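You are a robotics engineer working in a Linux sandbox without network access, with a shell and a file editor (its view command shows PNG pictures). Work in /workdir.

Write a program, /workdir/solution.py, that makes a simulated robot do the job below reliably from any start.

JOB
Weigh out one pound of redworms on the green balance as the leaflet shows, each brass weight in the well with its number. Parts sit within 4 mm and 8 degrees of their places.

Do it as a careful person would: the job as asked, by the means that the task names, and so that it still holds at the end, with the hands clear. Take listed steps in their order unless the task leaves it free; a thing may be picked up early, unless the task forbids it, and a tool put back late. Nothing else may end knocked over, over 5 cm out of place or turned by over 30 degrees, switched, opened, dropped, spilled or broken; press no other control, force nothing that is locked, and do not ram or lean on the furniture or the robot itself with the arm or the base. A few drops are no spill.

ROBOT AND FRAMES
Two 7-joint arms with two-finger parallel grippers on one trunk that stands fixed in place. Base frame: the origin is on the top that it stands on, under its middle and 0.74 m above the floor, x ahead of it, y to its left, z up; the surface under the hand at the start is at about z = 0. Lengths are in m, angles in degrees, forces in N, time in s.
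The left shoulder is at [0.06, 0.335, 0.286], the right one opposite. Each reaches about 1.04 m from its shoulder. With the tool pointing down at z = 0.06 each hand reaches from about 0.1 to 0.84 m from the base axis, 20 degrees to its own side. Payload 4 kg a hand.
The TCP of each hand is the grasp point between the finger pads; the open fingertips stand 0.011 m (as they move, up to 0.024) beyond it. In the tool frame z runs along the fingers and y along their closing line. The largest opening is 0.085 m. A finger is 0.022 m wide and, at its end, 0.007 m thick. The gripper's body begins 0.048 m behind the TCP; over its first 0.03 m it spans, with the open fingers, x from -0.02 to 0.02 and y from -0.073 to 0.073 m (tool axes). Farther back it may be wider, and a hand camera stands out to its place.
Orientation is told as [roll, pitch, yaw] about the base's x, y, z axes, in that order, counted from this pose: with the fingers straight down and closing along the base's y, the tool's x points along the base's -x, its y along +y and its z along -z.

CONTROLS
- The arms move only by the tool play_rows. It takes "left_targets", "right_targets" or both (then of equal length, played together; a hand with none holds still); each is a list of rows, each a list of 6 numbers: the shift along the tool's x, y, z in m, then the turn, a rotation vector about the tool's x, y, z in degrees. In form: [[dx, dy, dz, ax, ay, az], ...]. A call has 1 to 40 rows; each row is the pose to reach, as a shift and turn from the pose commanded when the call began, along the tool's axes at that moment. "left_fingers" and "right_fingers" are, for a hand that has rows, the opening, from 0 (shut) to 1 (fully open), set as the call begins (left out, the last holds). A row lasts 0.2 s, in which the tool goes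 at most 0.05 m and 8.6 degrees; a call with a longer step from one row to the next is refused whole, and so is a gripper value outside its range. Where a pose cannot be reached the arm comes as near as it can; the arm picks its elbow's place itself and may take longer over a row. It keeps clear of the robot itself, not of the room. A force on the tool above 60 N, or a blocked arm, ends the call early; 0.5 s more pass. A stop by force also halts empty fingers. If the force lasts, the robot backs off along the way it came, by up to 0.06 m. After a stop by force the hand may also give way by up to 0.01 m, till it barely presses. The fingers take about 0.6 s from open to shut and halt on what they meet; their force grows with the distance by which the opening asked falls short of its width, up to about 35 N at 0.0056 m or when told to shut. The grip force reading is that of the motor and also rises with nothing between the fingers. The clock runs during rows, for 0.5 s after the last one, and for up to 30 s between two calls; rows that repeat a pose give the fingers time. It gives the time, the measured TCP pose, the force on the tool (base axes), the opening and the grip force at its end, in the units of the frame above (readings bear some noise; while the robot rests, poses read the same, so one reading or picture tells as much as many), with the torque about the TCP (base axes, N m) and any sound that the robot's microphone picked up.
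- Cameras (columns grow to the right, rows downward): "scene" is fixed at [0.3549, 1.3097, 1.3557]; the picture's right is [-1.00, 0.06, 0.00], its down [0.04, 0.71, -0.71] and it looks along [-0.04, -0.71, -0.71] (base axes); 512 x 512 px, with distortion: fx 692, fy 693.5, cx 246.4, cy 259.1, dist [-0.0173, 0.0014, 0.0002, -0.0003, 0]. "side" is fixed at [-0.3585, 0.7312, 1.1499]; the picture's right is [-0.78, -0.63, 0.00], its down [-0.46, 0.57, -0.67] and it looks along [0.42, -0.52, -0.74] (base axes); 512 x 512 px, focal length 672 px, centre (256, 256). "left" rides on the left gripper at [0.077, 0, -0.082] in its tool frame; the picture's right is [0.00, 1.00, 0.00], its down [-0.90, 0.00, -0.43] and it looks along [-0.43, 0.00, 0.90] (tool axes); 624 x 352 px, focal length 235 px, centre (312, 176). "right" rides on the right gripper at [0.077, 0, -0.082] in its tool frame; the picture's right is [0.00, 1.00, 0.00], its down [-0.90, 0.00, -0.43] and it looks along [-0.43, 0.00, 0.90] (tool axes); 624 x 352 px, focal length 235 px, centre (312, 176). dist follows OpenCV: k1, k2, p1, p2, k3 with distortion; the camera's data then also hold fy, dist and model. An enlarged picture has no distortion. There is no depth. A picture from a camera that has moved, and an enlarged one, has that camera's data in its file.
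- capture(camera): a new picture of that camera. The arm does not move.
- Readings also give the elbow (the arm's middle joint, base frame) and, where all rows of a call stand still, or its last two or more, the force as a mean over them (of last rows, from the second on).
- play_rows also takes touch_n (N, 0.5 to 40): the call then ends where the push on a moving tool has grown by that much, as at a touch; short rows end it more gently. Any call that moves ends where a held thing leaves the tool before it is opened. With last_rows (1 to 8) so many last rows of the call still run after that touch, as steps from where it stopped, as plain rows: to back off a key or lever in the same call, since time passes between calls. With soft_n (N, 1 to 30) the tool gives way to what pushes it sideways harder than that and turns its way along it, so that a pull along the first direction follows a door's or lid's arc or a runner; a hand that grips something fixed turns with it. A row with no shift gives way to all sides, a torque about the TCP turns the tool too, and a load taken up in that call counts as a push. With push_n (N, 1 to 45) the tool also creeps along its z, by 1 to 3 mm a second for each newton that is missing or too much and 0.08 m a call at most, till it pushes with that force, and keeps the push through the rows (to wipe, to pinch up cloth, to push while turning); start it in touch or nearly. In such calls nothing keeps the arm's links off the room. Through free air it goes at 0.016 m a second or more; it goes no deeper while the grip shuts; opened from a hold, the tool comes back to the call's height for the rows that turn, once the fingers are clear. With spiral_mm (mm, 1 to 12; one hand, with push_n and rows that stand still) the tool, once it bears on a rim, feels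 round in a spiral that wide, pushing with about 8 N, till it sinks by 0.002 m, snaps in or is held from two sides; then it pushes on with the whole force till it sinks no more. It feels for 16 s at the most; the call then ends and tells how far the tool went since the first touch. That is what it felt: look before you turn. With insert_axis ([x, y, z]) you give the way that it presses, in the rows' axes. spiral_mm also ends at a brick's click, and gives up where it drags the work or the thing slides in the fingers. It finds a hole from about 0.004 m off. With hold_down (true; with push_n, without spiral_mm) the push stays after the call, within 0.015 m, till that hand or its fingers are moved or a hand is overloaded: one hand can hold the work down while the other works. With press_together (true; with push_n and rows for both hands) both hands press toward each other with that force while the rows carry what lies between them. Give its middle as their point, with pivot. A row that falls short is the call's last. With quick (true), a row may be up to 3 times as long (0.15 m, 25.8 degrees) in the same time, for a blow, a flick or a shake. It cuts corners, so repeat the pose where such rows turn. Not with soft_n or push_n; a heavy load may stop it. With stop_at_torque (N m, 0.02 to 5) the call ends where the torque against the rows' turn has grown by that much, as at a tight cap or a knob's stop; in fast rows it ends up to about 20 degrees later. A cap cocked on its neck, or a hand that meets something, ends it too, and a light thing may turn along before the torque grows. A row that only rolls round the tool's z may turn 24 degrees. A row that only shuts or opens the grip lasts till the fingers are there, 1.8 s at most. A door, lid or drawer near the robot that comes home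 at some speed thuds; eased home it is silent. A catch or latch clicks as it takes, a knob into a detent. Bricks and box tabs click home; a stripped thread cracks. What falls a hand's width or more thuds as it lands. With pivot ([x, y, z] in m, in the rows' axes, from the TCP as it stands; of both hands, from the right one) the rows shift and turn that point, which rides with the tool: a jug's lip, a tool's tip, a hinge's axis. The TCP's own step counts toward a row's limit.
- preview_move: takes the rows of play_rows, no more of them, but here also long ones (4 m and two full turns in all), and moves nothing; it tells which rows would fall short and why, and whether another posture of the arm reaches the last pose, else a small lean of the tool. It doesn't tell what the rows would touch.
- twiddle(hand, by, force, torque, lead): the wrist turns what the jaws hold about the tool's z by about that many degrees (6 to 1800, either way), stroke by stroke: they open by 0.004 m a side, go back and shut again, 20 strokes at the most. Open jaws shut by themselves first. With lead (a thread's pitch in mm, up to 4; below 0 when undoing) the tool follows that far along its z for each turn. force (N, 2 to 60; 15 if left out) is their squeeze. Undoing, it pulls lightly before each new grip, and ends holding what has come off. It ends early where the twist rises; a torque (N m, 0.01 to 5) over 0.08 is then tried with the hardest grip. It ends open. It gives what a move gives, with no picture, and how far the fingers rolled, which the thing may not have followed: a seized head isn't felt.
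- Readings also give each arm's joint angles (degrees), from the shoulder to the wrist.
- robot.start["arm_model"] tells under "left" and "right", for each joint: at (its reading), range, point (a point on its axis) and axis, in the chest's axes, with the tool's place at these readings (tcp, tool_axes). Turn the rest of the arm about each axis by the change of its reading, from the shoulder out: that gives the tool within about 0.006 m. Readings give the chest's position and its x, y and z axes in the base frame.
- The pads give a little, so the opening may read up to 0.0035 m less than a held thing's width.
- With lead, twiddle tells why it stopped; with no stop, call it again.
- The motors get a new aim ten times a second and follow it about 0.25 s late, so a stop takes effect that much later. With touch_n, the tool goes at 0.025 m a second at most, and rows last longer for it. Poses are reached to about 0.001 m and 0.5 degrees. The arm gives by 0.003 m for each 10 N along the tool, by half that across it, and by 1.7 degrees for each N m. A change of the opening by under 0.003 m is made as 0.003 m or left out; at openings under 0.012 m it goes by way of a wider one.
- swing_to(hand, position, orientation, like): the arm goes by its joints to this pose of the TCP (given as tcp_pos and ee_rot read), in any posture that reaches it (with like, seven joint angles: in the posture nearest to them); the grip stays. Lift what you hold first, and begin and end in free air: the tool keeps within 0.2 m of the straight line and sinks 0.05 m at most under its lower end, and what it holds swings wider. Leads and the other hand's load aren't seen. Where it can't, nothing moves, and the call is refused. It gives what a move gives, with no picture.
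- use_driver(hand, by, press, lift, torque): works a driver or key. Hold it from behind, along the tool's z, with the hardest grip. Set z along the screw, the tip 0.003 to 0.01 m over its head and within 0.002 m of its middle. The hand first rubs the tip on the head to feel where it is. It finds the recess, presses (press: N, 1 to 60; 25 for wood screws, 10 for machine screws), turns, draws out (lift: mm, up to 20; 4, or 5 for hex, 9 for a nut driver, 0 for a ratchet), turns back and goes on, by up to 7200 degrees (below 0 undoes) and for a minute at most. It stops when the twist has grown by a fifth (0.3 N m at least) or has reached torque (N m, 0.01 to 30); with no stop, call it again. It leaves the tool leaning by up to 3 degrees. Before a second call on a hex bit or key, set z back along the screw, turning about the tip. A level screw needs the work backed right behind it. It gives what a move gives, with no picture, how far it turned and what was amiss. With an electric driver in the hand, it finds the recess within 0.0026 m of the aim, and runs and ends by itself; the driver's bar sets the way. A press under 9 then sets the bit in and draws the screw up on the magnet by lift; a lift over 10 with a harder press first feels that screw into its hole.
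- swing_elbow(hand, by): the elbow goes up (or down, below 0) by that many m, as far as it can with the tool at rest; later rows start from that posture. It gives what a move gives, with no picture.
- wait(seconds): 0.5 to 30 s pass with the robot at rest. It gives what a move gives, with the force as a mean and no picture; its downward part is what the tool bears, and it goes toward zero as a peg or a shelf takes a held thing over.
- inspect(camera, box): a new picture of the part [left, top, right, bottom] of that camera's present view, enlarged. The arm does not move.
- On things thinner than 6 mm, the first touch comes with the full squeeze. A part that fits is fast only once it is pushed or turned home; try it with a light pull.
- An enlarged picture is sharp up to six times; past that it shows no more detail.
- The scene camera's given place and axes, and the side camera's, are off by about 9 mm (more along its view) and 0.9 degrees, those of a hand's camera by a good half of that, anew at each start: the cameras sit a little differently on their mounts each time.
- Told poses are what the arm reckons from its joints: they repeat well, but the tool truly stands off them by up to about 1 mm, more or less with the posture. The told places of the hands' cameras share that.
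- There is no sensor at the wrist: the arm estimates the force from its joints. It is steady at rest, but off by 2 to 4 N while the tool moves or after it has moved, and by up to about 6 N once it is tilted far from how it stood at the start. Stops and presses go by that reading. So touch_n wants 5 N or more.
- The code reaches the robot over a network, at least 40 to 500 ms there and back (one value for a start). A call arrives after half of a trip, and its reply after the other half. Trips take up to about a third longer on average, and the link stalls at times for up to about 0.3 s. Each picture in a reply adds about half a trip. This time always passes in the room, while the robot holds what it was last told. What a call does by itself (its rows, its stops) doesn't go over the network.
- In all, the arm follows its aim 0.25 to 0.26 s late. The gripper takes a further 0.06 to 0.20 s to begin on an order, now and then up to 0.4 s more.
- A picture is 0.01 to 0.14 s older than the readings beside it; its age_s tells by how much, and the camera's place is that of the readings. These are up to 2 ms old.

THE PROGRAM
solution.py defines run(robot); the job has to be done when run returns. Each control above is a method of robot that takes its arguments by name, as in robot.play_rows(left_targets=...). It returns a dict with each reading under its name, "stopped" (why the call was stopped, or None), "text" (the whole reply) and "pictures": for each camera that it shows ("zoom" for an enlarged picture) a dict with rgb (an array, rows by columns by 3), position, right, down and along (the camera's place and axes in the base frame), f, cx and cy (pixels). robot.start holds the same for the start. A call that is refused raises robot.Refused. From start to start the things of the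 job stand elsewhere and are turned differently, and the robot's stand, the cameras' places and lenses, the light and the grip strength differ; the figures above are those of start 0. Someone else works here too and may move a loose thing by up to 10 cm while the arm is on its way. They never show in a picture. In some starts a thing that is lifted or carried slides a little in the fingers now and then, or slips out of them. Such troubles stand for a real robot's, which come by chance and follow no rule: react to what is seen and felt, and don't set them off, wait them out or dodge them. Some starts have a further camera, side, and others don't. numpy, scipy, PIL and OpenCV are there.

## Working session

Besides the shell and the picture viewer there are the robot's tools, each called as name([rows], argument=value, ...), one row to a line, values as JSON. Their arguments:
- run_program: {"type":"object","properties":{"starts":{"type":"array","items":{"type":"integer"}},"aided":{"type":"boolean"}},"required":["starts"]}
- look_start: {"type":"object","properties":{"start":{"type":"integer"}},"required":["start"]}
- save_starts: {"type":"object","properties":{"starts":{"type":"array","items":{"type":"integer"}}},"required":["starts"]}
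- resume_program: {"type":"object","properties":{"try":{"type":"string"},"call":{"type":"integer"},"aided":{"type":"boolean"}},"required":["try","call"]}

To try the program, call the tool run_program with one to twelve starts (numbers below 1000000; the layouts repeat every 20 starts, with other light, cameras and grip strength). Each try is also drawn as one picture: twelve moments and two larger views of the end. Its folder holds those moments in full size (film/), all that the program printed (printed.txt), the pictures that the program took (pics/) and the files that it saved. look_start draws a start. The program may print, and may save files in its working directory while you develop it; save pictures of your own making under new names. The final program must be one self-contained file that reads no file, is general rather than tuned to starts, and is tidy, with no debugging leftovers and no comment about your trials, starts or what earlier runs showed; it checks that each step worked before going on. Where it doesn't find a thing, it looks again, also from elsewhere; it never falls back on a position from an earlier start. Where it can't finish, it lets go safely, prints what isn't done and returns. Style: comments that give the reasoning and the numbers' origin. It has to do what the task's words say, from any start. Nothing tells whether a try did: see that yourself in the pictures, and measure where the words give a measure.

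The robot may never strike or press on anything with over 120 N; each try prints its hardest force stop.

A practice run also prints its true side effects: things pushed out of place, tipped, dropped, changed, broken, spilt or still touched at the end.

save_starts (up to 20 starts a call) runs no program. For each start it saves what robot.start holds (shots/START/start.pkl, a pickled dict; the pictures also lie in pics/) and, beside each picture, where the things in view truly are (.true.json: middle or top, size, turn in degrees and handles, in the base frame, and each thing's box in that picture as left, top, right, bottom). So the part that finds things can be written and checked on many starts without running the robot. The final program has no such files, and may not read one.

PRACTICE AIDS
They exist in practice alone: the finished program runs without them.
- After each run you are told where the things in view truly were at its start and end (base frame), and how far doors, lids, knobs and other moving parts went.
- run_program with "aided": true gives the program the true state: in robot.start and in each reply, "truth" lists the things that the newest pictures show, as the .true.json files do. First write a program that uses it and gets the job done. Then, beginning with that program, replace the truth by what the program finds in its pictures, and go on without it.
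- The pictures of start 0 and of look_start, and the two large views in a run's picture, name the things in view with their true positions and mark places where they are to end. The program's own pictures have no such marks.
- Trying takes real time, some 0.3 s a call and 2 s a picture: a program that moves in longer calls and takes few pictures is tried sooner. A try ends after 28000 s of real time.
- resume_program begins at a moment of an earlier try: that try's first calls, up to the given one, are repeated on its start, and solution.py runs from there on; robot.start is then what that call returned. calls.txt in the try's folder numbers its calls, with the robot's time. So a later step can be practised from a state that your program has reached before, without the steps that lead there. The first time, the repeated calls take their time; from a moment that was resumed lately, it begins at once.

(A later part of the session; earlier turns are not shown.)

View /workdir/runs/007_start15/film.png

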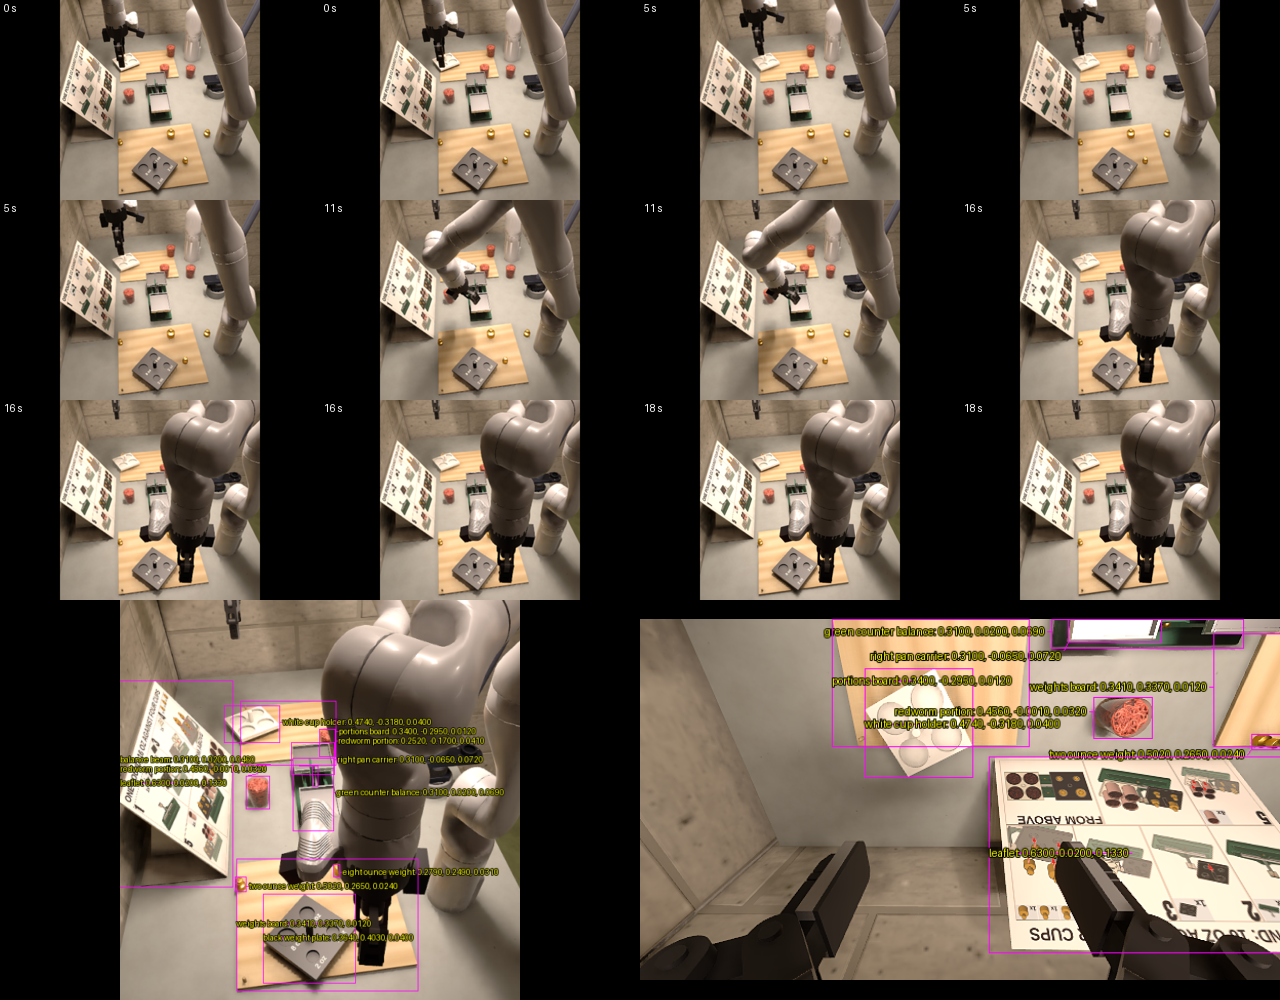

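```bash
cd /workdir; cut -c1-230 runs/007_start13/diag.txt | head -120
```

```text
[ 44  175.8s] identify 0.86 green bal at(344.9,22.8,69.1) tilt 0.0 yaw -178.9 views [29, 32, 34, 39, 42, 44] | err(2.9,-0.2,0.1) true tilt 0 yaw -179.0
[ 51  209.1s] identify 0.95 white cup at(448.6,-310.4,40.5) tilt 0.1 yaw 71.2 views [49, 51] | err(0.6,0.6,0.5) true tilt 0 yaw -109.0
[ 57  232.2s] identify 0.89 black wei at(397.7,340.9,39.0) tilt 0.1 yaw -79.4 views [55, 57] | err(-0.3,-1.1,-1.0) true tilt 0 yaw -79.0
[ 62  249.8s] identify 0.83 cup of re at(249.5,-227.1,43.6) tilt 0.1 yaw -0.1 views [60, 62] | err(1.5,0.9,2.6) true tilt 0 yaw -116.0
[ 66  261.9s] identify 0.78 cup of re at(377.8,-126.9,43.4) tilt 0.1 yaw 0.0 views [64, 66] | err(0.8,1.1,2.4) true tilt 0 yaw 91.0
[ 70  273.3s] identify 0.80 cup of re at(239.2,-352.3,43.2) tilt 0.1 yaw -0.0 views [68, 70] | err(1.2,-0.3,2.2) true tilt 0 yaw -57.0
[ 74  285.9s] identify 0.82 cup of re at(260.8,-102.3,43.5) tilt 0.1 yaw 0.0 views [72, 74] | err(1.8,-0.3,2.5) true tilt 0 yaw 100.0
[ 80  305.8s] identify 0.81 8 oz weig at(216.6,485.2,30.6) tilt 0.8 yaw -0.0 views [78, 80] | err(-0.4,-0.8,-0.4) true tilt 0 yaw 5.0
[ 84  328.8s] identify 0.72 4 oz weig at(210.3,298.8,25.8) tilt 0.3 yaw 0.0 views [82, 84] | err(-0.7,-0.2,-1.2) true tilt 0 yaw 37.0
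[ 88  352.7s] identify 0.79 2 oz weig at(275.3,439.1,23.4) tilt 0.3 yaw -0.0 views [86, 88] | err(-0.7,-0.9,-0.6) true tilt 0 yaw -67.0
[ 92  375.2s] identify 0.82 2 oz weig at(341.6,466.2,23.2) tilt 0.6 yaw -0.0 views [90, 92] | err(-0.4,0.2,-0.8) true tilt 0 yaw -87.0
[ 92  375.2s] FIRST LOOK missing [] cal ['(1.4,-4.0,1.8)', '(1.3,2.7,-2.1)']
[ 92  375.2s] PLAN (2s) left black wei at(398.1,341.5,40.2) tilt 0.2 yaw -79.3 cost 0.51 hold lean 0 z 60 w 14 open 28 final True goal(427.1,24.4,77.0)
[ 94  389.2s] refit ok  0.75 green bal at(345.0,22.1,70.0) tilt 0.0 yaw -179.0 moved(-0.1,-0.8,1.0) 0.1deg views [94] | err(3.0,-0.9,1.0) true tilt 0 yaw -179.0
[ 96  394.0s] refit ok  0.89 black wei at(397.9,341.2,40.3) tilt 0.4 yaw -79.5 moved(-0.2,-0.3,0.1) 0.5deg views [96] | err(-0.1,-0.8,0.3) true tilt 0 yaw -79.0
[ 97  397.0s]    rows left 5 {'left_fingers': 0.329} tcp (398.4,341.7,139.6) F [1.7, -1.7, 0.5] w 0.0276 g 0.1
[ 98  400.6s]    rows left 7 {'touch_n': 7} tcp (397.8,341.3,69.2) F [1.6, 0.0, 0.1] w 0.0276 g 0.1
[ 99  402.5s]    rows left 5 {'left_fingers': 0.0} tcp (398.2,341.1,70.3) F [2.7, -2.0, 1.4] w 0.0139 g 26.8
[100  405.4s]    rows left 11 {} tcp (397.3,340.9,154.7) F [2.2, -0.6, -1.9] w 0.0139 g 27.2
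[101  405.4s] refit ok  0.90 black wei at(397.6,340.7,124.5) tilt 0.2 yaw -79.5 moved(0.3,0.4,-0.2) 0.5deg views [101] | err(-0.4,-0.3,0.5) true tilt 0 yaw -79.0
[101  405.4s] gauge slid (0.3,-0.4,0.2) [-0.3 -0.2  0.4] lag (0.3,-1.1,-0.6)
[105  413.5s] refit ok  0.88 black wei at(426.7,23.3,188.5) tilt 0.5 yaw -179.0 moved(0.4,-0.1,0.1) 0.5deg views [105] | err(-0.3,-0.7,0.5) true tilt 0 yaw -179.0
[105  413.5s] gauge slid (-0.0,-0.4,-0.1) [-0.5  0.2 -0.2] lag (-0.3,-0.5,-0.5)
[106  417.7s]    rows left 6 {'touch_n': 7} tcp (426.3,24.1,153.0) F [2.2, -0.9, -0.4] w 0.0139 g 26.8
[107  417.7s] refit ok  0.86 black wei at(426.3,23.4,123.3) tilt 0.5 yaw -179.0 moved(-0.3,-0.0,-0.1) 0.5deg views [107] | err(0.3,-0.6,0.3) true tilt 1 yaw -179.0
[107  417.7s] gauge slid (0.1,0.3,0.1) [ 0.5 -0.2  0. ] lag (-0.4,-0.9,-0.2)
[108  420.5s]    rows left 6 {'touch_n': 7} tcp (427.7,24.4,137.4) F [2.7, -0.1, 0.3] w 0.0139 g 26.7
[109  420.5s] refit ok  0.86 black wei at(427.6,23.8,107.6) tilt 0.1 yaw -179.1 moved(-0.1,0.0,-0.0) 0.2deg views [109] | err(-0.4,-0.2,0.6) true tilt 0 yaw -179.0
[109  420.5s] gauge slid (-0.0,0.1,0.0) [ 0.1 -0.   0.1] lag (0.0,-0.3,-0.0)
[110  423.3s]    rows left 5 {'left_fingers': 0.247} tcp (427.7,24.2,137.7) F [2.7, -0.1, 1.9] w 0.0211 g 0.0
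[111  425.8s]    rows left 9 {} tcp (426.9,24.6,207.5) F [1.2, -0.2, -0.1] w 0.0211 g 0.1
[112  428.1s]    rows left 5 {'left_fingers': 1.0} tcp (426.9,24.6,207.4) F [1.3, -0.1, -0.2] w 0.0848 g 0.0
[113  428.1s] refit ok  0.88 black wei at(427.4,23.7,103.9) tilt 0.2 yaw -179.1 moved(-0.2,-0.1,-3.7) 0.3deg views [113] | err(-0.6,-0.3,-0.1) true tilt 0 yaw -179.0
[116  436.4s] PLAN (2s) right white cup at(448.8,-311.1,40.2) tilt 0.2 yaw 71.1 cost 0.62 hold lean 0 z 60 w 14 open 28 final True goal(257.0,20.6,78.0)
[119  444.2s] refit ok  0.81 green bal at(345.5,23.3,69.2) tilt 0.0 yaw -178.8 moved(0.6,1.2,-0.8) 0.2deg views [119] | err(3.5,0.3,0.2) true tilt 0 yaw -179.0
[121  448.7s] refit ok  0.91 white cup at(448.8,-310.6,40.3) tilt 0.1 yaw 71.2 moved(-0.0,0.4,0.1) 0.2deg views [121] | err(0.8,0.4,0.3) true tilt 0 yaw -109.0
[122  451.7s]    rows right 5 {'right_fingers': 0.329} tcp (448.4,-310.5,139.3) F [-0.2, 1.4, -0.5] w 0.0276 g 0.1
[123  455.2s]    rows right 7 {'touch_n': 7} tcp (448.1,-311.1,70.3) F [0.4, 0.5, 1.5] w 0.0276 g 0.1
[124  457.2s]    rows right 5 {'right_fingers': 0.0} tcp (447.9,-311.1,70.2) F [-0.3, 0.8, 1.4] w 0.0139 g 26.8
[125  460.1s]    rows right 11 {} tcp (448.8,-311.4,155.2) F [0.2, -0.1, -1.7] w 0.0139 g 26.6
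[126  460.1s] refit ok  0.93 white cup at(449.3,-311.3,125.4) tilt 0.0 yaw 71.1 moved(0.2,-0.8,-0.3) 0.4deg views [126] | err(0.3,-0.3,0.4) true tilt 0 yaw -109.0
[126  460.1s] gauge slid (-0.7,0.5,0.3) [-0.1  0.1  0.3] lag (-1.0,-0.3,0.0)
[130  467.6s] refit ok  0.89 white cup at(258.0,22.2,190.8) tilt 0.2 yaw 91.2 moved(0.1,0.0,0.0) 0.1deg views [130] | err(1.0,0.2,-0.2) true tilt 0 yaw -89.0
[130  467.6s] gauge slid (0.0,0.1,-0.0) [-0.  -0.  -0.1] lag (-0.8,-0.3,-0.4)
[131  471.8s]    rows right 6 {'touch_n': 7} tcp (256.5,21.5,155.0) F [0.1, 0.2, -1.2] w 0.0139 g 26.9
[132  471.8s] refit ok  0.89 white cup at(257.4,21.5,125.6) tilt 0.2 yaw 91.1 moved(0.0,-0.0,0.0) 0.0deg views [132] | err(0.4,-0.5,0.6) true tilt 0 yaw -89.0
[132  471.8s] gauge slid (-0.0,0.0,-0.0) [ 0. -0.  0.] lag (-1.0,-0.1,-0.1)
[133  474.5s]    rows right 6 {'touch_n': 7} tcp (256.6,21.2,140.0) F [0.9, -1.2, 0.7] w 0.0139 g 27.0
[134  474.5s] refit ok  0.90 white cup at(257.5,21.4,110.2) tilt 0.3 yaw 91.6 moved(0.0,-0.0,-0.0) 0.1deg views [134] | err(0.5,0.4,0.2) true tilt 0 yaw -88.0
[134  474.5s] gauge slid (-0.0,0.0,0.0) [ 0.  -0.1  0. ] lag (-0.9,-0.2,0.4)
[135  477.2s]    rows right 5 {'right_fingers': 0.247} tcp (256.7,21.2,140.0) F [0.8, -1.3, 0.4] w 0.0208 g 0.1
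[136  479.8s]    rows right 9 {} tcp (257.7,21.0,209.9) F [-0.7, 0.4, -1.1] w 0.0208 g 0.0
[137  482.1s]    rows right 5 {'right_fingers': 1.0} tcp (257.6,21.0,209.5) F [-0.7, 0.3, -0.9] w 0.0848 g 0.0
[138  482.1s] refit ok  0.89 white cup at(257.5,21.3,110.6) tilt 0.1 yaw 91.6 moved(-0.0,-0.1,0.4) 0.3deg views [138] | err(0.5,0.3,0.6) true tilt 0 yaw -88.0
[140  488.8s] PLAN (3s) left 2 oz weig at(341.7,466.3,23.7) tilt 0.0 yaw 0.0 cost 0.54 hold lean 0 z 42 w 16 open 30 final True goal(395.3,56.6,88.1)
[143  496.6s] refit ok  0.89 black wei at(427.5,23.5,104.2) tilt 0.1 yaw -179.0 moved(-0.5,-1.8,1.0) 0.3deg views [143] | err(-0.5,-0.5,0.2) true tilt 0 yaw -179.0
[145  501.4s] refit ok  0.79 2 oz weig at(341.3,466.4,22.4) tilt 1.2 yaw 0.8 moved(-0.5,0.2,-1.3) 1.4deg views [145] | err(-0.7,0.4,-1.6) true tilt 0 yaw -87.0
[146  504.6s]    rows left 5 {'left_fingers': 0.351} tcp (341.7,466.1,121.1) F [2.5, -0.1, 0.7] w 0.0295 g 0.0
[147  508.1s]    rows left 6 {'touch_n': 7} tcp (340.9,467.3,48.9) F [2.8, 0.1, 0.8] w 0.0295 g 0.1
[148  510.3s]    rows left 5 {'left_fingers': 0.0} tcp (341.0,467.4,49.2) F [2.8, -0.2, 0.6] w 0.0156 g 27.0
[149  513.2s]    rows left 11 {} tcp (340.1,467.5,134.4) F [1.9, 0.1, -1.2] w 0.0156 g 26.8
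[150  513.2s] refit ok  0.82 2 oz weig at(341.4,466.5,109.6) tilt 1.5 yaw -1.3 moved(1.2,-0.0,2.8) 3.0deg views [150] | err(0.4,-0.5,0.6) true tilt 1 yaw -87.0
[150  513.2s] gauge slid (1.1,-0.5,-2.8) [-1.5 -1.3  2.3] lag (-0.1,-1.2,-0.4)
[153  519.5s] refit ok  0.80 2 oz weig at(394.1,55.0,183.1) tilt 0.6 yaw -74.1 moved(0.1,0.0,-0.2) 0.6deg views [153] | err(0.1,0.0,1.1) true tilt 1 yaw -160.0
[153  519.5s] gauge slid (-0.0,-0.0,0.2) [0.4 0.4 0.2] lag (0.0,-0.8,-0.5)
[154  523.7s]    rows left 6 {'touch_n': 7} tcp (394.9,56.5,142.6) F [1.4, 0.3, 0.8] w 0.0156 g 26.5
[155  523.7s] refit ok  0.83 2 oz weig at(394.9,54.4,118.5) tilt 0.9 yaw -74.6 moved(-0.1,-0.3,0.5) 1.1deg views [155] | err(-0.1,-0.6,1.5) true tilt 1 yaw -160.0
[155  523.7s] gauge slid (0.3,0.1,-0.5) [-0.5 -0.8  0.6] lag (-0.1,-0.7,-0.3)
[156  523.7s] refit ok  0.89 black wei at(427.5,23.6,104.2) tilt 0.2 yaw -179.0 moved(0.1,0.1,0.0) 0.1deg views [156] | err(-0.5,-0.4,0.2) true tilt 0 yaw -179.0
[157  527.7s] STOPPED play_rows stopped in row 7 (left hand): the force on the tool changed by as much as was asked; the commanded pose now lies on the row's line, as far along as the tool got
[157  527.7s]    rows left 7 {'touch_n': 7} tcp (394.5,57.0,128.9) F [1.1, -0.2, 2.6] w 0.0156 g 26.7
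[158  527.7s] refit ok  0.78 2 oz weig at(394.8,53.8,105.6) tilt 2.8 yaw -76.5 moved(-0.0,-0.7,1.0) 3.8deg views [158] | err(-0.2,-1.2,1.6) true tilt 1 yaw -160.0
[158  527.7s] gauge slid (0.7,-0.1,-1.0) [2.9 0.5 2.5] lag (-0.2,-0.3,-0.3)
[159  529.9s]    rows left 4 {} tcp (394.4,57.4,141.6) F [0.9, 0.5, 0.5] w 0.0156 g 26.9
[160  530.9s]    rows left 1 {'touch_n': 7} tcp (395.5,57.8,141.1) F [2.5, 1.0, -0.2] w 0.0156 g 26.8
[161  530.9s] refit ok  0.81 2 oz weig at(394.6,55.7,117.1) tilt 3.0 yaw -71.0 moved(-0.0,0.6,-0.9) 4.4deg views [161] | err(-0.4,-0.3,1.1) true tilt 2 yaw -157.0
[161  530.9s] gauge slid (-0.6,0.1,0.9) [-3.  -0.6 -3.2] lag (-0.1,-0.9,-0.1)
[162  530.9s] refit ok  0.89 black wei at(427.7,23.8,104.4) tilt 0.2 yaw -179.0 moved(0.1,0.2,0.3) 0.4deg views [162] | err(-0.3,-0.2,0.4) true tilt 0 yaw -179.0
[163  534.2s]    rows left 6 {'touch_n': 7} tcp (395.9,57.5,128.8) F [0.2, 1.2, 5.3] w 0.0156 g 26.6
[164  534.2s] refit ok  0.81 2 oz weig at(395.7,54.5,105.4) tilt 0.9 yaw -77.5 moved(-0.2,-0.4,0.7) 3.8deg views [164] | err(-0.3,-1.5,1.4) true tilt 1 yaw -160.0
[164  534.2s] gauge slid (0.5,0.1,-0.7) [-0.6  0.8  3.7] lag (-0.4,0.2,2.2)
[165  536.5s]    rows left 4 {} tcp (395.5,58.1,138.6) F [1.8, -0.1, 0.1] w 0.0156 g 26.9
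[166  537.6s]    rows left 1 {'touch_n': 7} tcp (394.8,58.9,139.7) F [1.4, -1.3, -0.3] w 0.0156 g 26.7
[167  537.6s] refit ok  0.82 2 oz weig at(395.3,56.3,115.1) tilt 1.4 yaw -76.1 moved(0.2,0.8,-1.1) 2.5deg views [167] | err(0.3,-0.7,1.1) true tilt 2 yaw -156.0
[167  537.6s] gauge slid (-0.8,-0.1,1.1) [1.  0.1 2.3] lag (0.0,-0.2,0.3)
[168  537.6s] refit ok  0.88 black wei at(427.6,23.7,104.4) tilt 0.2 yaw -179.1 moved(-0.0,-0.1,-0.0) 0.1deg views [168] | err(-0.4,-0.3,0.4) true tilt 0 yaw -179.0
[169  541.3s] STOPPED play_rows stopped in row 6 (left hand): the force on the tool changed by as much as was asked; the commanded pose now lies on the row's line, as far along as the tool got
[169  541.3s]    rows left 6 {'touch_n': 7} tcp (395.8,57.1,129.0) F [1.7, -0.1, 2.1] w 0.0156 g 27.0
[170  541.3s] refit ok  0.80 2 oz weig at(395.7,55.2,103.9) tilt 2.1 yaw -78.0 moved(-0.3,0.1,-0.4) 4.2deg views [170] | err(-0.3,-0.8,-0.1) true tilt 1 yaw -155.0
[170  541.3s] gauge slid (-0.0,0.3,0.4) [-1.4  1.7  3.6] lag (-0.3,-0.6,-0.2)
[171  543.9s]    rows left 5 {'left_fingers': 0.269} tcp (395.8,57.1,129.0) F [1.7, 0.0, 1.6] w 0.0223 g 0.2
[172  546.4s]    rows left 9 {} tcp (394.8,58.4,198.4) F [0.9, 0.4, -0.1] w 0.0223 g 0.0
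[173  548.7s]    rows left 5 {'left_fingers': 1.0} tcp (394.9,58.5,198.1) F [1.0, 0.5, -0.2] w 0.0852 g 0.0
[174  548.7s] refit ok  0.90 black wei at(427.4,23.9,104.3) tilt 0.3 yaw -179.1 moved(-0.2,0.2,-0.2) 0.2deg views [174] | err(-0.6,-0.1,0.3) true tilt 0 yaw -179.0
[175  548.7s] refit ok  0.79 2 oz weig at(396.2,55.2,104.3) tilt 0.8 yaw -77.7 moved(0.7,-0.2,0.7) 2.1deg views [175] | err(0.2,-0.8,0.3) true tilt 0 yaw -155.0
[175  548.7s] PLAN (1s) left 2 oz weig at(275.4,439.1,23.7) tilt 0.0 yaw -0.0 cost 0.65 hold lean 15 z 42 w 16 open 30 final True goal(458.9,56.3,89.0)
[177  552.5s] refit ok  0.89 black wei at(427.6,23.3,104.3) tilt 0.4 yaw -179.1 moved(0.2,-0.6,0.1) 0.4deg views [177] | err(-0.4,-0.7,0.3) true tilt 0 yaw -179.0
[179  557.3s] refit ok  0.86 2 oz weig at(275.5,439.1,24.0) tilt 0.6 yaw 1.7 moved(0.1,-0.0,0.3) 1.8deg views [179] | err(-0.5,-0.9,0.0) true tilt 0 yaw -67.0
[180  560.1s]    rows left 5 {'left_fingers': 0.351} tcp (297.2,445.0,118.7) F [2.3, -0.4, 0.2] w 0.0295 g 0.2
[181  563.6s]    rows left 7 {'touch_n': 7} tcp (278.9,441.6,51.5) F [1.0, 0.2, 2.1] w 0.0295 g 0.0
[182  565.9s]    rows left 5 {'left_fingers': 0.0} tcp (279.0,441.5,51.9) F [1.3, 0.0, 2.1] w 0.0161 g 27.5
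[183  568.8s]    rows left 11 {} tcp (296.4,445.5,134.5) F [1.6, -0.2, -1.7] w 0.0161 g 27.1
[184  568.8s] refit ok  0.86 2 oz weig at(292.9,444.2,107.6) tilt 2.8 yaw 0.8 moved(0.5,0.5,0.8) 3.6deg views [184] | err(-0.1,-0.8,0.6) true tilt 2 yaw -67.0
[184  568.8s] gauge slid (0.4,-0.4,-0.9) [-2.9 -1.6  1.4] lag (0.2,-1.0,-0.0)
[187  576.5s] refit ok  0.84 2 oz weig at(459.3,54.9,183.5) tilt 0.4 yaw 45.3 moved(0.2,0.3,0.2) 0.7deg views [187] | err(0.3,-0.1,1.5) true tilt 1 yaw -22.0
[187  576.5s] gauge slid (0.3,-0.0,-0.3) [0.2 0.5 0.4] lag (0.8,-0.7,-0.7)
[188  580.7s]    rows left 6 {'touch_n': 7} tcp (461.5,58.6,144.4) F [1.9, 0.0, 0.8] w 0.0161 g 27.0
[189  580.7s] refit ok  0.82 2 oz weig at(458.8,56.2,117.9) tilt 0.4 yaw 44.8 moved(0.0,-0.0,-0.0) 1.3deg views [189] | err(-0.2,0.2,0.9) true tilt 1 yaw -22.0
[189  580.7s] gauge slid (0.0,0.0,0.0) [ 0.2 -0.1  1.2] lag (0.7,-0.6,-0.4)
[190  580.7s] refit ok  0.87 black wei at(427.4,23.5,104.4) tilt 0.4 yaw -179.1 moved(-0.2,0.2,0.0) 0.1deg views [190] | err(-0.6,-0.5,0.4) true tilt 0 yaw -179.0
[191  584.1s]    rows left 6 {'touch_n': 7} tcp (461.7,58.3,131.5) F [0.8, 1.2, 5.1] w 0.0161 g 26.8
[192  584.1s] refit ok  0.81 2 oz weig at(457.8,54.5,103.8) tilt 2.4 yaw 45.6 moved(-1.2,-1.5,-1.1) 2.7deg views [192] | err(-1.2,-1.5,0.8) true tilt 0 yaw -21.0
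[192  584.1s] gauge slid (-1.5,-0.3,1.5) [ 2.3 -1.3 -0.2] lag (1.2,-0.6,2.4)
[193  587.5s]    rows left 5 {'left_fingers': 0.272} tcp (461.8,58.3,131.5) F [1.4, 0.6, 0.7] w 0.0228 g 0.1
[194  590.0s]    rows left 9 {} tcp (472.1,71.9,197.2) F [1.5, 0.5, 0.2] w 0.0228 g 0.0
[195  592.4s]    rows left 5 {'left_fingers': 1.0} tcp (471.9,71.7,196.8) F [1.5, 0.6, 0.3] w 0.0852 g 0.1
[196  592.4s] refit ok  0.90 black wei at(427.4,23.8,104.5) tilt 0.3 yaw -179.2 moved(0.1,0.3,0.1) 0.5deg views [196] | err(-0.6,-0.2,0.5) true tilt 0 yaw -179.0
[197  592.4s] refit ok  0.79 2 oz weig at(458.3,54.4,103.0) tilt 2.3 yaw 45.8 moved(0.4,-0.3,-1.3) 2.1deg views [197] | err(-0.7,-1.6,-1.0) true tilt 0 yaw -20.0
[197  592.4s] PLAN (4s) left 8 oz weig at(216.7,485.5,30.4) tilt 0.0 yaw 0.0 cost 1.00 hold lean 15 z 58 w 16 open 30 final True goal(459.8,-7.7,89.2)
[199  598.7s] refit ok  0.86 black wei at(427.4,23.7,104.5) tilt 0.1 yaw -179.0 moved(-0.0,-0.1,0.1) 0.3deg views [199] | err(-0.6,-0.3,0.5) true tilt 0 yaw -179.0
```

```bash
cd /workdir; tail -n +121 runs/007_start13/diag.txt | grep -v "gauge slid" | sed 's/the force on the tool changed.*/TOUCH/; s/ views \[[0-9, ]*\]//; s/refit ok //' | cut -c1-170 | awk 'NR>95' | head -110
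```

```text
[322  854.7s]  0.83 cup of re at(239.6,-352.0,42.9) tilt 0.1 yaw -0.1 moved(0.3,0.3,0.3) 0.2deg | err(1.6,-0.0,1.9) true tilt 0 yaw -57.0
[323  857.2s]    rows right 5 {'right_fingers': 0.812} tcp (257.6,-352.2,135.2) F [0.2, 0.7, 1.0] w 0.0688 g 0.1
[324  860.7s]    rows right 6 {'touch_n': 7} tcp (237.8,-352.5,68.6) F [0.2, 0.8, 1.6] w 0.0688 g 0.1
[325  862.9s]    rows right 5 {'right_fingers': 0.0} tcp (238.1,-352.4,68.9) F [0.1, 0.5, 1.0] w 0.0552 g 27.1
[326  865.9s]    rows right 11 {} tcp (255.4,-352.4,151.7) F [0.0, 1.1, -2.3] w 0.0552 g 26.8
[327  865.9s]  0.76 cup of re at(256.5,-352.1,124.1) tilt 2.3 yaw 0.1 moved(-0.7,-0.2,-2.0) 2.3deg | err(0.5,0.9,0.1) true tilt 0 yaw -57.0
[331  875.8s]  0.74 cup of re at(226.0,52.1,209.0) tilt 0.7 yaw -43.1 moved(-0.2,0.2,-0.2) 0.7deg | err(0.0,0.1,1.0) true tilt 2 yaw -100.0
[332  879.9s]    rows right 6 {'touch_n': 7} tcp (223.3,52.8,170.1) F [-0.5, -0.2, -0.3] w 0.0552 g 26.6
[333  879.9s]  0.74 cup of re at(225.2,52.0,143.2) tilt 0.3 yaw -45.5 moved(0.1,-0.1,0.1) 2.1deg | err(0.2,-0.0,0.2) true tilt 3 yaw -101.0
[334  879.9s]  0.83 white cup at(257.5,21.2,110.7) tilt 0.2 yaw 91.7 moved(-0.1,0.2,0.3) 0.1deg | err(0.5,0.2,0.7) true tilt 0 yaw -88.0
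[335  883.2s]    rows right 6 {'touch_n': 7} tcp (223.5,52.6,155.1) F [-0.5, 2.2, 1.0] w 0.0552 g 27.1
[336  883.2s]  0.71 cup of re at(224.5,52.4,127.8) tilt 0.6 yaw -43.2 moved(-0.3,0.5,-0.3) 0.7deg | err(0.5,0.4,0.8) true tilt 3 yaw -99.0
[337  885.9s]    rows right 5 {'right_fingers': 0.732} tcp (223.5,52.7,155.1) F [-0.5, 1.3, 1.1] w 0.0628 g 0.0
[338  888.5s]    rows right 9 {} tcp (235.4,43.2,223.5) F [0.4, 0.5, 0.2] w 0.0628 g 0.1
[339  890.4s]    rows right 5 {'right_fingers': 1.0} tcp (235.3,43.4,223.2) F [0.4, 0.4, 0.3] w 0.0848 g 0.0
[340  890.4s]  0.91 white cup at(257.5,21.0,107.3) tilt 0.0 yaw 91.7 moved(0.0,-0.2,-3.4) 0.3deg | err(0.5,-0.0,0.3) true tilt 0 yaw -88.0
[341  890.4s]  0.87 cup of re at(225.4,50.4,126.0) tilt 0.1 yaw -43.5 moved(0.9,-1.8,1.8) 0.7deg | err(1.4,-1.6,2.0) true tilt 0 yaw -100.0
[350  915.3s]  0.88 black wei at(427.5,23.5,106.5) tilt 0.2 yaw -179.0 moved(0.2,-0.6,2.1) 0.1deg | err(-0.5,-0.5,-0.5) true tilt 0 yaw -179.0
[350  915.3s]  0.79 8 oz weig at(461.3,-8.3,112.0) tilt 1.3 yaw 15.9 moved(1.0,1.0,0.1) 0.9deg | err(0.3,-1.3,-1.0) true tilt 0 yaw 20.0
[350  915.3s]  0.78 4 oz weig at(396.8,-9.1,108.9) tilt 1.0 yaw 76.5 moved(0.7,1.0,0.1) 1.2deg | err(-0.2,-1.1,-1.1) true tilt 0 yaw 110.0
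[350  915.3s]  0.76 2 oz weig at(459.6,55.7,106.2) tilt 3.0 yaw 46.5 moved(1.3,1.4,1.2) 5.4deg | err(0.6,-0.3,-0.8) true tilt 0 yaw -20.0
[350  915.3s]  0.81 2 oz weig at(396.2,55.1,105.7) tilt 1.4 yaw -77.5 moved(-0.1,0.3,-1.1) 1.5deg | err(0.2,0.1,-1.3) true tilt 0 yaw -155.0
[354  940.5s]  0.92 white cup at(256.9,20.4,108.7) tilt 0.1 yaw 91.7 moved(-0.6,-0.6,1.4) 0.1deg | err(-0.1,-0.6,1.7) true tilt 0 yaw -88.0
[354  940.5s]  0.76 cup of re at(228.3,-12.4,125.1) tilt 2.8 yaw -28.1 moved(0.8,0.1,-2.3) 4.1deg | err(1.3,-1.4,1.1) true tilt 0 yaw -145.0
[354  940.5s]  0.71 cup of re at(291.9,-9.9,125.4) tilt 1.1 yaw 92.3 moved(1.1,-0.2,-2.2) 1.6deg | err(0.9,-0.9,1.4) true tilt 0 yaw -179.0
[354  940.5s]  0.72 cup of re at(224.6,50.5,126.0) tilt 0.2 yaw -43.3 moved(-0.2,0.6,-1.4) 0.3deg | err(0.6,-1.5,2.0) true tilt 0 yaw -100.0
[354  940.5s]  0.74 cup of re at(288.2,52.4,126.2) tilt 0.6 yaw -32.8 moved(0.5,-0.9,-1.3) 0.7deg | err(0.2,-1.6,2.2) true tilt 0 yaw 71.0
[357  951.9s] PLAN (0s) right cup of re at(228.3,-12.4,125.1) tilt 2.8 yaw -28.1 cost 0.99 hold lean 0 z 58 w 55 open 69 final True goal(225.8,-12.6,93.8)
[360  957.8s]  0.89 white cup at(257.6,21.4,107.3) tilt 0.1 yaw 91.6 moved(0.8,1.0,-1.5) 0.1deg | err(0.6,0.4,0.3) true tilt 0 yaw -88.0
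[362  959.7s]  0.88 cup of re at(227.6,-11.4,126.2) tilt 0.2 yaw -27.6 moved(-0.7,1.0,1.0) 2.8deg | err(0.6,-0.4,2.2) true tilt 0 yaw -145.0
[363  962.4s]    rows right 5 {'right_fingers': 0.812} tcp (223.7,-11.2,219.1) F [-0.6, -0.8, 1.7] w 0.0688 g 0.1
[364  965.9s]    rows right 6 {'touch_n': 7} tcp (226.7,-12.4,150.3) F [-0.2, -1.3, 0.9] w 0.0688 g 0.0
[365  968.1s]    rows right 5 {'right_fingers': 0.0} tcp (226.5,-12.6,150.0) F [-0.4, -1.6, 1.1] w 0.0548 g 26.8
[366  971.0s]    rows right 11 {} tcp (225.7,-12.8,235.5) F [0.5, -0.3, -1.6] w 0.0548 g 27.1
[367  971.0s]  0.74 cup of re at(227.4,-12.2,211.0) tilt 0.9 yaw -25.7 moved(0.5,-0.3,-0.4) 2.1deg | err(1.4,-0.2,2.0) true tilt 0 yaw -145.0
[371  976.0s]  0.76 cup of re at(227.9,-11.0,206.3) tilt 0.1 yaw -28.4 moved(-0.0,0.0,-0.0) 0.1deg | err(0.9,0.0,1.3) true tilt 1 yaw -148.0
[372  980.1s]    rows right 6 {'touch_n': 7} tcp (224.8,-12.6,164.4) F [0.1, 0.2, -0.9] w 0.0548 g 26.0
[373  980.1s]  0.77 cup of re at(226.8,-11.5,139.8) tilt 0.1 yaw -29.7 moved(0.0,-0.0,-0.0) 1.2deg | err(0.8,-0.5,1.8) true tilt 1 yaw -148.0
[374  980.1s]  0.87 white cup at(257.8,21.0,110.6) tilt 0.1 yaw 91.4 moved(0.2,-0.4,3.3) 0.3deg | err(0.8,-0.0,0.6) true tilt 0 yaw -88.0
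[375  983.5s]    rows right 6 {'touch_n': 7} tcp (224.8,-12.5,152.7) F [0.6, 0.0, 0.3] w 0.0548 g 26.5
[376  983.5s]  0.76 cup of re at(226.8,-11.5,128.5) tilt 1.0 yaw -28.3 moved(0.2,0.2,0.2) 0.8deg | err(1.8,0.5,1.5) true tilt 1 yaw -147.0
[377  986.0s]    rows right 5 {'right_fingers': 0.729} tcp (224.8,-12.4,152.6) F [0.6, 0.0, 0.4] w 0.0628 g 0.0
[378  988.6s]    rows right 9 {} tcp (224.6,-13.3,222.5) F [0.6, -0.3, -0.4] w 0.0628 g 0.1
[379  990.5s]    rows right 5 {'right_fingers': 1.0} tcp (224.5,-13.3,222.3) F [0.6, -0.3, -0.4] w 0.0852 g 0.1
[380  990.5s]  0.92 white cup at(257.8,21.3,107.6) tilt 0.1 yaw 91.5 moved(-0.0,0.3,-3.0) 0.2deg | err(0.8,0.3,0.6) true tilt 0 yaw -88.0
[381  990.5s]  0.89 cup of re at(226.5,-11.3,126.3) tilt 0.3 yaw -27.8 moved(-0.4,-0.1,0.7) 0.7deg | err(1.5,0.7,2.3) true tilt 0 yaw -147.0
[390 1012.5s]  0.88 black wei at(427.1,23.5,106.5) tilt 0.2 yaw -179.0 moved(-0.4,-0.1,0.0) 0.0deg | err(-0.9,-0.5,-0.5) true tilt 0 yaw -179.0
[390 1012.5s]  0.79 8 oz weig at(461.0,-8.2,112.0) tilt 1.1 yaw 15.7 moved(0.1,0.1,-0.1) 0.5deg | err(0.0,-1.2,-1.0) true tilt 0 yaw 20.0
[390 1012.5s]  0.80 4 oz weig at(396.4,-9.1,108.7) tilt 0.5 yaw 76.6 moved(-0.0,0.0,-0.2) 0.5deg | err(-0.6,-1.1,-1.3) true tilt 0 yaw 110.0
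[390 1012.5s]  0.75 2 oz weig at(459.2,55.6,106.0) tilt 2.7 yaw 46.8 moved(0.0,0.0,-0.2) 0.5deg | err(0.2,-0.4,-1.0) true tilt 0 yaw -20.0
[390 1012.5s]  0.81 2 oz weig at(395.8,55.1,105.6) tilt 1.9 yaw -78.2 moved(-0.0,0.0,-0.1) 0.9deg | err(-0.2,0.1,-1.4) true tilt 0 yaw -155.0
[394 1040.0s]  0.90 white cup at(256.9,20.3,109.0) tilt 0.1 yaw 91.7 moved(-0.9,-1.0,1.5) 0.1deg | err(-0.1,-0.7,2.0) true tilt 0 yaw -88.0
[394 1040.0s]  0.74 cup of re at(226.9,-12.3,125.4) tilt 2.6 yaw -27.7 moved(1.2,-0.0,-2.3) 2.4deg | err(1.9,-0.3,1.4) true tilt 0 yaw -147.0
[394 1040.0s]  0.71 cup of re at(292.1,-9.8,125.6) tilt 1.1 yaw 90.1 moved(0.1,0.1,-0.1) 2.2deg | err(1.1,-0.8,1.6) true tilt 0 yaw -179.0
[394 1040.0s]  0.72 cup of re at(224.8,50.5,126.2) tilt 0.2 yaw -43.1 moved(0.1,0.1,-0.1) 0.3deg | err(0.8,-1.5,2.2) true tilt 0 yaw -100.0
[394 1040.0s]  0.75 cup of re at(288.3,52.4,126.5) tilt 0.3 yaw -31.7 moved(0.0,0.0,-0.0) 1.2deg | err(0.3,-1.6,2.5) true tilt 0 yaw 71.0
```

```bash
cd /workdir; grep -n -B3 "SETBACK" runs/007_start7/diag.txt | grep -v "gauge slid" | sed 's/the force on the tool changed.*/TOUCH/; s/refit ok //' | cut -c1-200; grep PLAN runs/007_start7/diag.txt | cut -c1-170
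```

```text
166-[242  646.5s]  0.77 4 oz weig at(418.2,79.0,108.1) tilt 2.6 yaw -69.2 moved(-0.1,-0.3,-0.3) 2.8deg views [242] | err(1.2,-1.0,1.1) true tilt 1 yaw 13.0
168-[243  648.2s]    rows left 3 {} tcp (419.8,76.8,150.9) F [-1.9, -0.3, -2.6] w 0.016 g 22.6
169:[243  648.2s] SETBACK the 4 oz weight would not go into its place ['black weight plate'] @ ['carry_out', 'put', 'lower']
--
298-[409 1041.7s]    rows right 5 {'right_fingers': 1.0} tcp (443.5,-34.7,221.6) F [0.5, 2.1, 1.0] w 0.0848 g 0.1
299-[410 1041.7s]  0.89 white cup at(471.5,-52.2,110.8) tilt 0.2 yaw 124.6 moved(-0.1,-0.1,0.1) 0.2deg views [410] | err(0.5,-1.2,0.8) true tilt 0 yaw 35.0
300-[411 1041.7s]  0.75 cup of re at(424.8,-43.8,127.6) tilt 3.4 yaw 49.8 moved(-1.9,-0.3,-1.6) 3.8deg views [411] | err(-1.2,-0.8,0.6) true tilt 0 yaw -109.0
301:[411 1041.7s] SETBACK the cup of redworms does not sit right [] @ ['carry_out']
--
345-[453 1117.7s]    rows right 5 {'right_fingers': 1.0} tcp (523.5,-72.5,221.9) F [2.2, -0.7, -0.6] w 0.0851 g 0.1
346-[454 1117.7s]  0.89 white cup at(471.2,-52.6,110.5) tilt 0.1 yaw 124.8 moved(0.0,-0.2,0.3) 0.3deg views [454] | err(0.2,-1.6,0.5) true tilt 0 yaw 35.0
347-[455 1117.7s]  0.68 cup of re at(515.0,-58.3,127.8) tilt 4.3 yaw -69.2 moved(-1.0,1.0,0.2) 2.4deg views [455] | err(-0.0,-0.3,0.8) true tilt 0 yaw -66.0
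348:[455 1117.7s] SETBACK the cup of redworms does not sit right [] @ ['carry_out']
--
369-[475 1149.6s]    rows right 5 {'right_fingers': 1.0} tcp (512.3,-55.3,222.1) F [0.9, -0.8, -0.1] w 0.0848 g 0.0
370-[476 1149.6s]  0.88 white cup at(471.3,-52.5,110.8) tilt 0.1 yaw 124.8 moved(0.4,-0.1,0.4) 0.4deg views [476] | err(0.3,-1.5,0.8) true tilt 0 yaw 35.0
371-[477 1149.6s]  0.64 cup of re at(516.7,-59.2,133.3) tilt 3.0 yaw 110.1 moved(0.6,0.1,5.6) 0.8deg views [477] | err(-0.3,0.8,2.3) true tilt 11 yaw -62.0
372:[477 1149.6s] SETBACK the cup of redworms does not sit right [] @ ['carry_out']
--
393-[496 1179.5s]    rows right 5 {'right_fingers': 1.0} tcp (512.4,-55.8,220.2) F [0.8, -0.1, -0.5] w 0.0851 g 0.0
394-[497 1179.5s]  0.87 white cup at(471.1,-52.7,111.0) tilt 0.1 yaw 124.8 moved(0.0,-0.2,0.7) 0.3deg views [497] | err(0.1,-1.7,1.0) true tilt 0 yaw 35.0
395-[498 1179.5s]  0.58 cup of re at(514.2,-57.4,132.0) tilt 3.0 yaw 109.9 moved(-1.9,2.0,3.2) 1.4deg views [498] | err(-1.8,0.6,1.0) true tilt 10 yaw -64.0
396:[498 1179.5s] SETBACK the cup of redworms does not sit right [] @ ['carry_out']
--
601-[716 1730.1s]    rows right 5 {'right_fingers': 1.0} tcp (423.6,-46.3,225.9) F [1.6, -2.1, 0.0] w 0.0851 g 0.0
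602-[717 1730.1s]  0.88 white cup at(471.3,-52.6,107.3) tilt 0.2 yaw 124.9 moved(0.4,-0.2,-3.5) 0.2deg views [717] | err(0.3,-1.6,0.3) true tilt 0 yaw 35.0
603-[718 1730.1s]  0.72 cup of re at(425.7,-43.8,124.6) tilt 6.1 yaw 110.2 moved(-2.2,-0.5,-1.0) 8.2deg views [718] | err(-2.3,0.2,0.6) true tilt 0 yaw -113.0
604:[718 1730.1s] SETBACK the cup of redworms does not sit right [] @ ['carry_out']
[ 96  371.4s] PLAN (1s) left black wei at(490.9,423.9,40.1) tilt 0.1 yaw -166.1 cost 0.51 hold lean 0 z 60 w 14 open 28 final True goal(373.1,87.2,77.0)
[119  450.4s] PLAN (2s) right white cup at(498.2,-327.0,40.0) tilt 0.0 yaw 55.7 cost 0.60 hold lean 0 z 60 w 14 open 28 final True goal(471.2,-50.7,77.6)
[143  496.4s] PLAN (3s) left 2 oz weig at(348.9,418.6,23.7) tilt 0.0 yaw -0.0 cost 0.58 hold lean 0 z 42 w 16 open 30 final True goal(365.8,41.6,89.3)
[166  537.9s] PLAN (3s) left 8 oz weig at(311.9,239.5,30.4) tilt 0.0 yaw 0.0 cost 0.71 hold lean 0 z 57 w 16 open 30 final True goal(381.7,132.4,89.4)
[200  587.0s] PLAN (3s) left 4 oz weig at(235.1,458.8,26.8) tilt 0.0 yaw 0.0 cost 0.83 hold lean 15 z 49 w 16 open 30 final True goal(419.0,79.5,89.4)
[289  836.5s] PLAN (1s) right 4 oz weig at(259.8,-39.9,17.9) tilt 0.0 yaw -0.0 cost 0.65 hold lean 0 z 50 w 16 open 30 final True goal(417.7,81.5,89.0)
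[317  886.6s] PLAN (6s) left 2 oz weig at(215.6,329.1,23.7) tilt 0.0 yaw 0.0 cost 1.70 hold lean 15 z 42 w 16 open 30 final True goal(328.8,94.4,88.7)
[361  956.1s] PLAN (2s) right cup of re at(505.9,-188.9,42.6) tilt 0.0 yaw -0.0 cost 0.66 hold lean 0 z 58 w 55 open 69 final True goal(478.8,-7.7,95.6)
[386  998.0s] PLAN (1s) right cup of re at(281.6,-429.8,42.6) tilt 0.0 yaw -0.0 cost 0.85 hold lean 15 z 59 w 55 open 69 final True goal(426.1,-44.3,96.0)
[411 1041.7s] PLAN (0s) right cup of re at(424.3,-44.1,127.6) tilt 3.4 yaw -165.5 cost 0.45 hold lean 0 z 58 w 55 open 69 final True goal(427.0,-44.1,95.9)
[432 1072.7s] PLAN (0s) right cup of re at(254.8,-300.8,42.6) tilt 0.0 yaw 0.0 cost 0.95 hold lean 15 z 59 w 55 open 69 final True goal(515.8,-60.1,95.6)
[455 1117.7s] PLAN (0s) right cup of re at(514.8,-57.7,127.8) tilt 4.3 yaw 102.4 cost 0.41 hold lean 0 z 58 w 55 open 69 final True goal(515.7,-60.6,95.5)
[477 1149.6s] PLAN (0s) right cup of re at(516.7,-59.2,133.3) tilt 3.0 yaw 110.1 cost 0.39 hold lean 0 z 58 w 55 open 69 final True goal(515.8,-60.6,95.8)
[498 1179.5s] PLAN (0s) right cup of re at(514.2,-57.4,132.0) tilt 3.0 yaw 109.9 cost 0.38 hold lean 0 z 58 w 55 open 69 final True goal(515.7,-60.7,95.9)
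[519 1210.1s] PLAN (7s) right cup of re at(182.4,-188.9,33.6) tilt 0.0 yaw -0.0 cost 2.40 hold lean 15 z 72 w 55 open 69 final True goal(463.0,-97.1,95.6)
[563 1347.2s] PLAN (7s) right cup of re at(478.6,-9.1,125.3) tilt 4.5 yaw -137.3 cost 1.67 hold lean 0 z 68 w 55 open 69 final True goal(479.0,-8.4,93.0)
[584 1390.5s] PLAN (7s) right cup of re at(425.5,-46.2,128.6) tilt 7.9 yaw 69.2 cost 1.08 hold lean 0 z 58 w 55 open 69 final True goal(426.3,-44.3,92.5)
[607 1443.5s] PLAN (5s) right cup of re at(516.2,-61.1,129.3) tilt 10.8 yaw -54.8 cost 1.94 hold lean 15 z 76 w 55 open 69 final True goal(515.7,-61.4,92.7)
[651 1560.1s] PLAN (4s) right cup of re at(514.4,-59.6,127.9) tilt 5.3 yaw -76.6 cost 1.76 hold lean 0 z 73 w 55 open 69 final True goal(515.6,-60.6,92.2)
[694 1681.2s] PLAN (0s) right cup of re at(426.9,-47.1,125.3) tilt 4.8 yaw -70.0 cost 1.06 hold lean 0 z 58 w 55 open 69 final True goal(426.5,-44.9,92.3)
[718 1730.1s] PLAN (5s) right cup of re at(425.6,-44.0,124.6) tilt 6.1 yaw 158.6 cost 1.87 hold lean 0 z 58 w 55 open 69 final True goal(426.8,-44.7,92.2)
```

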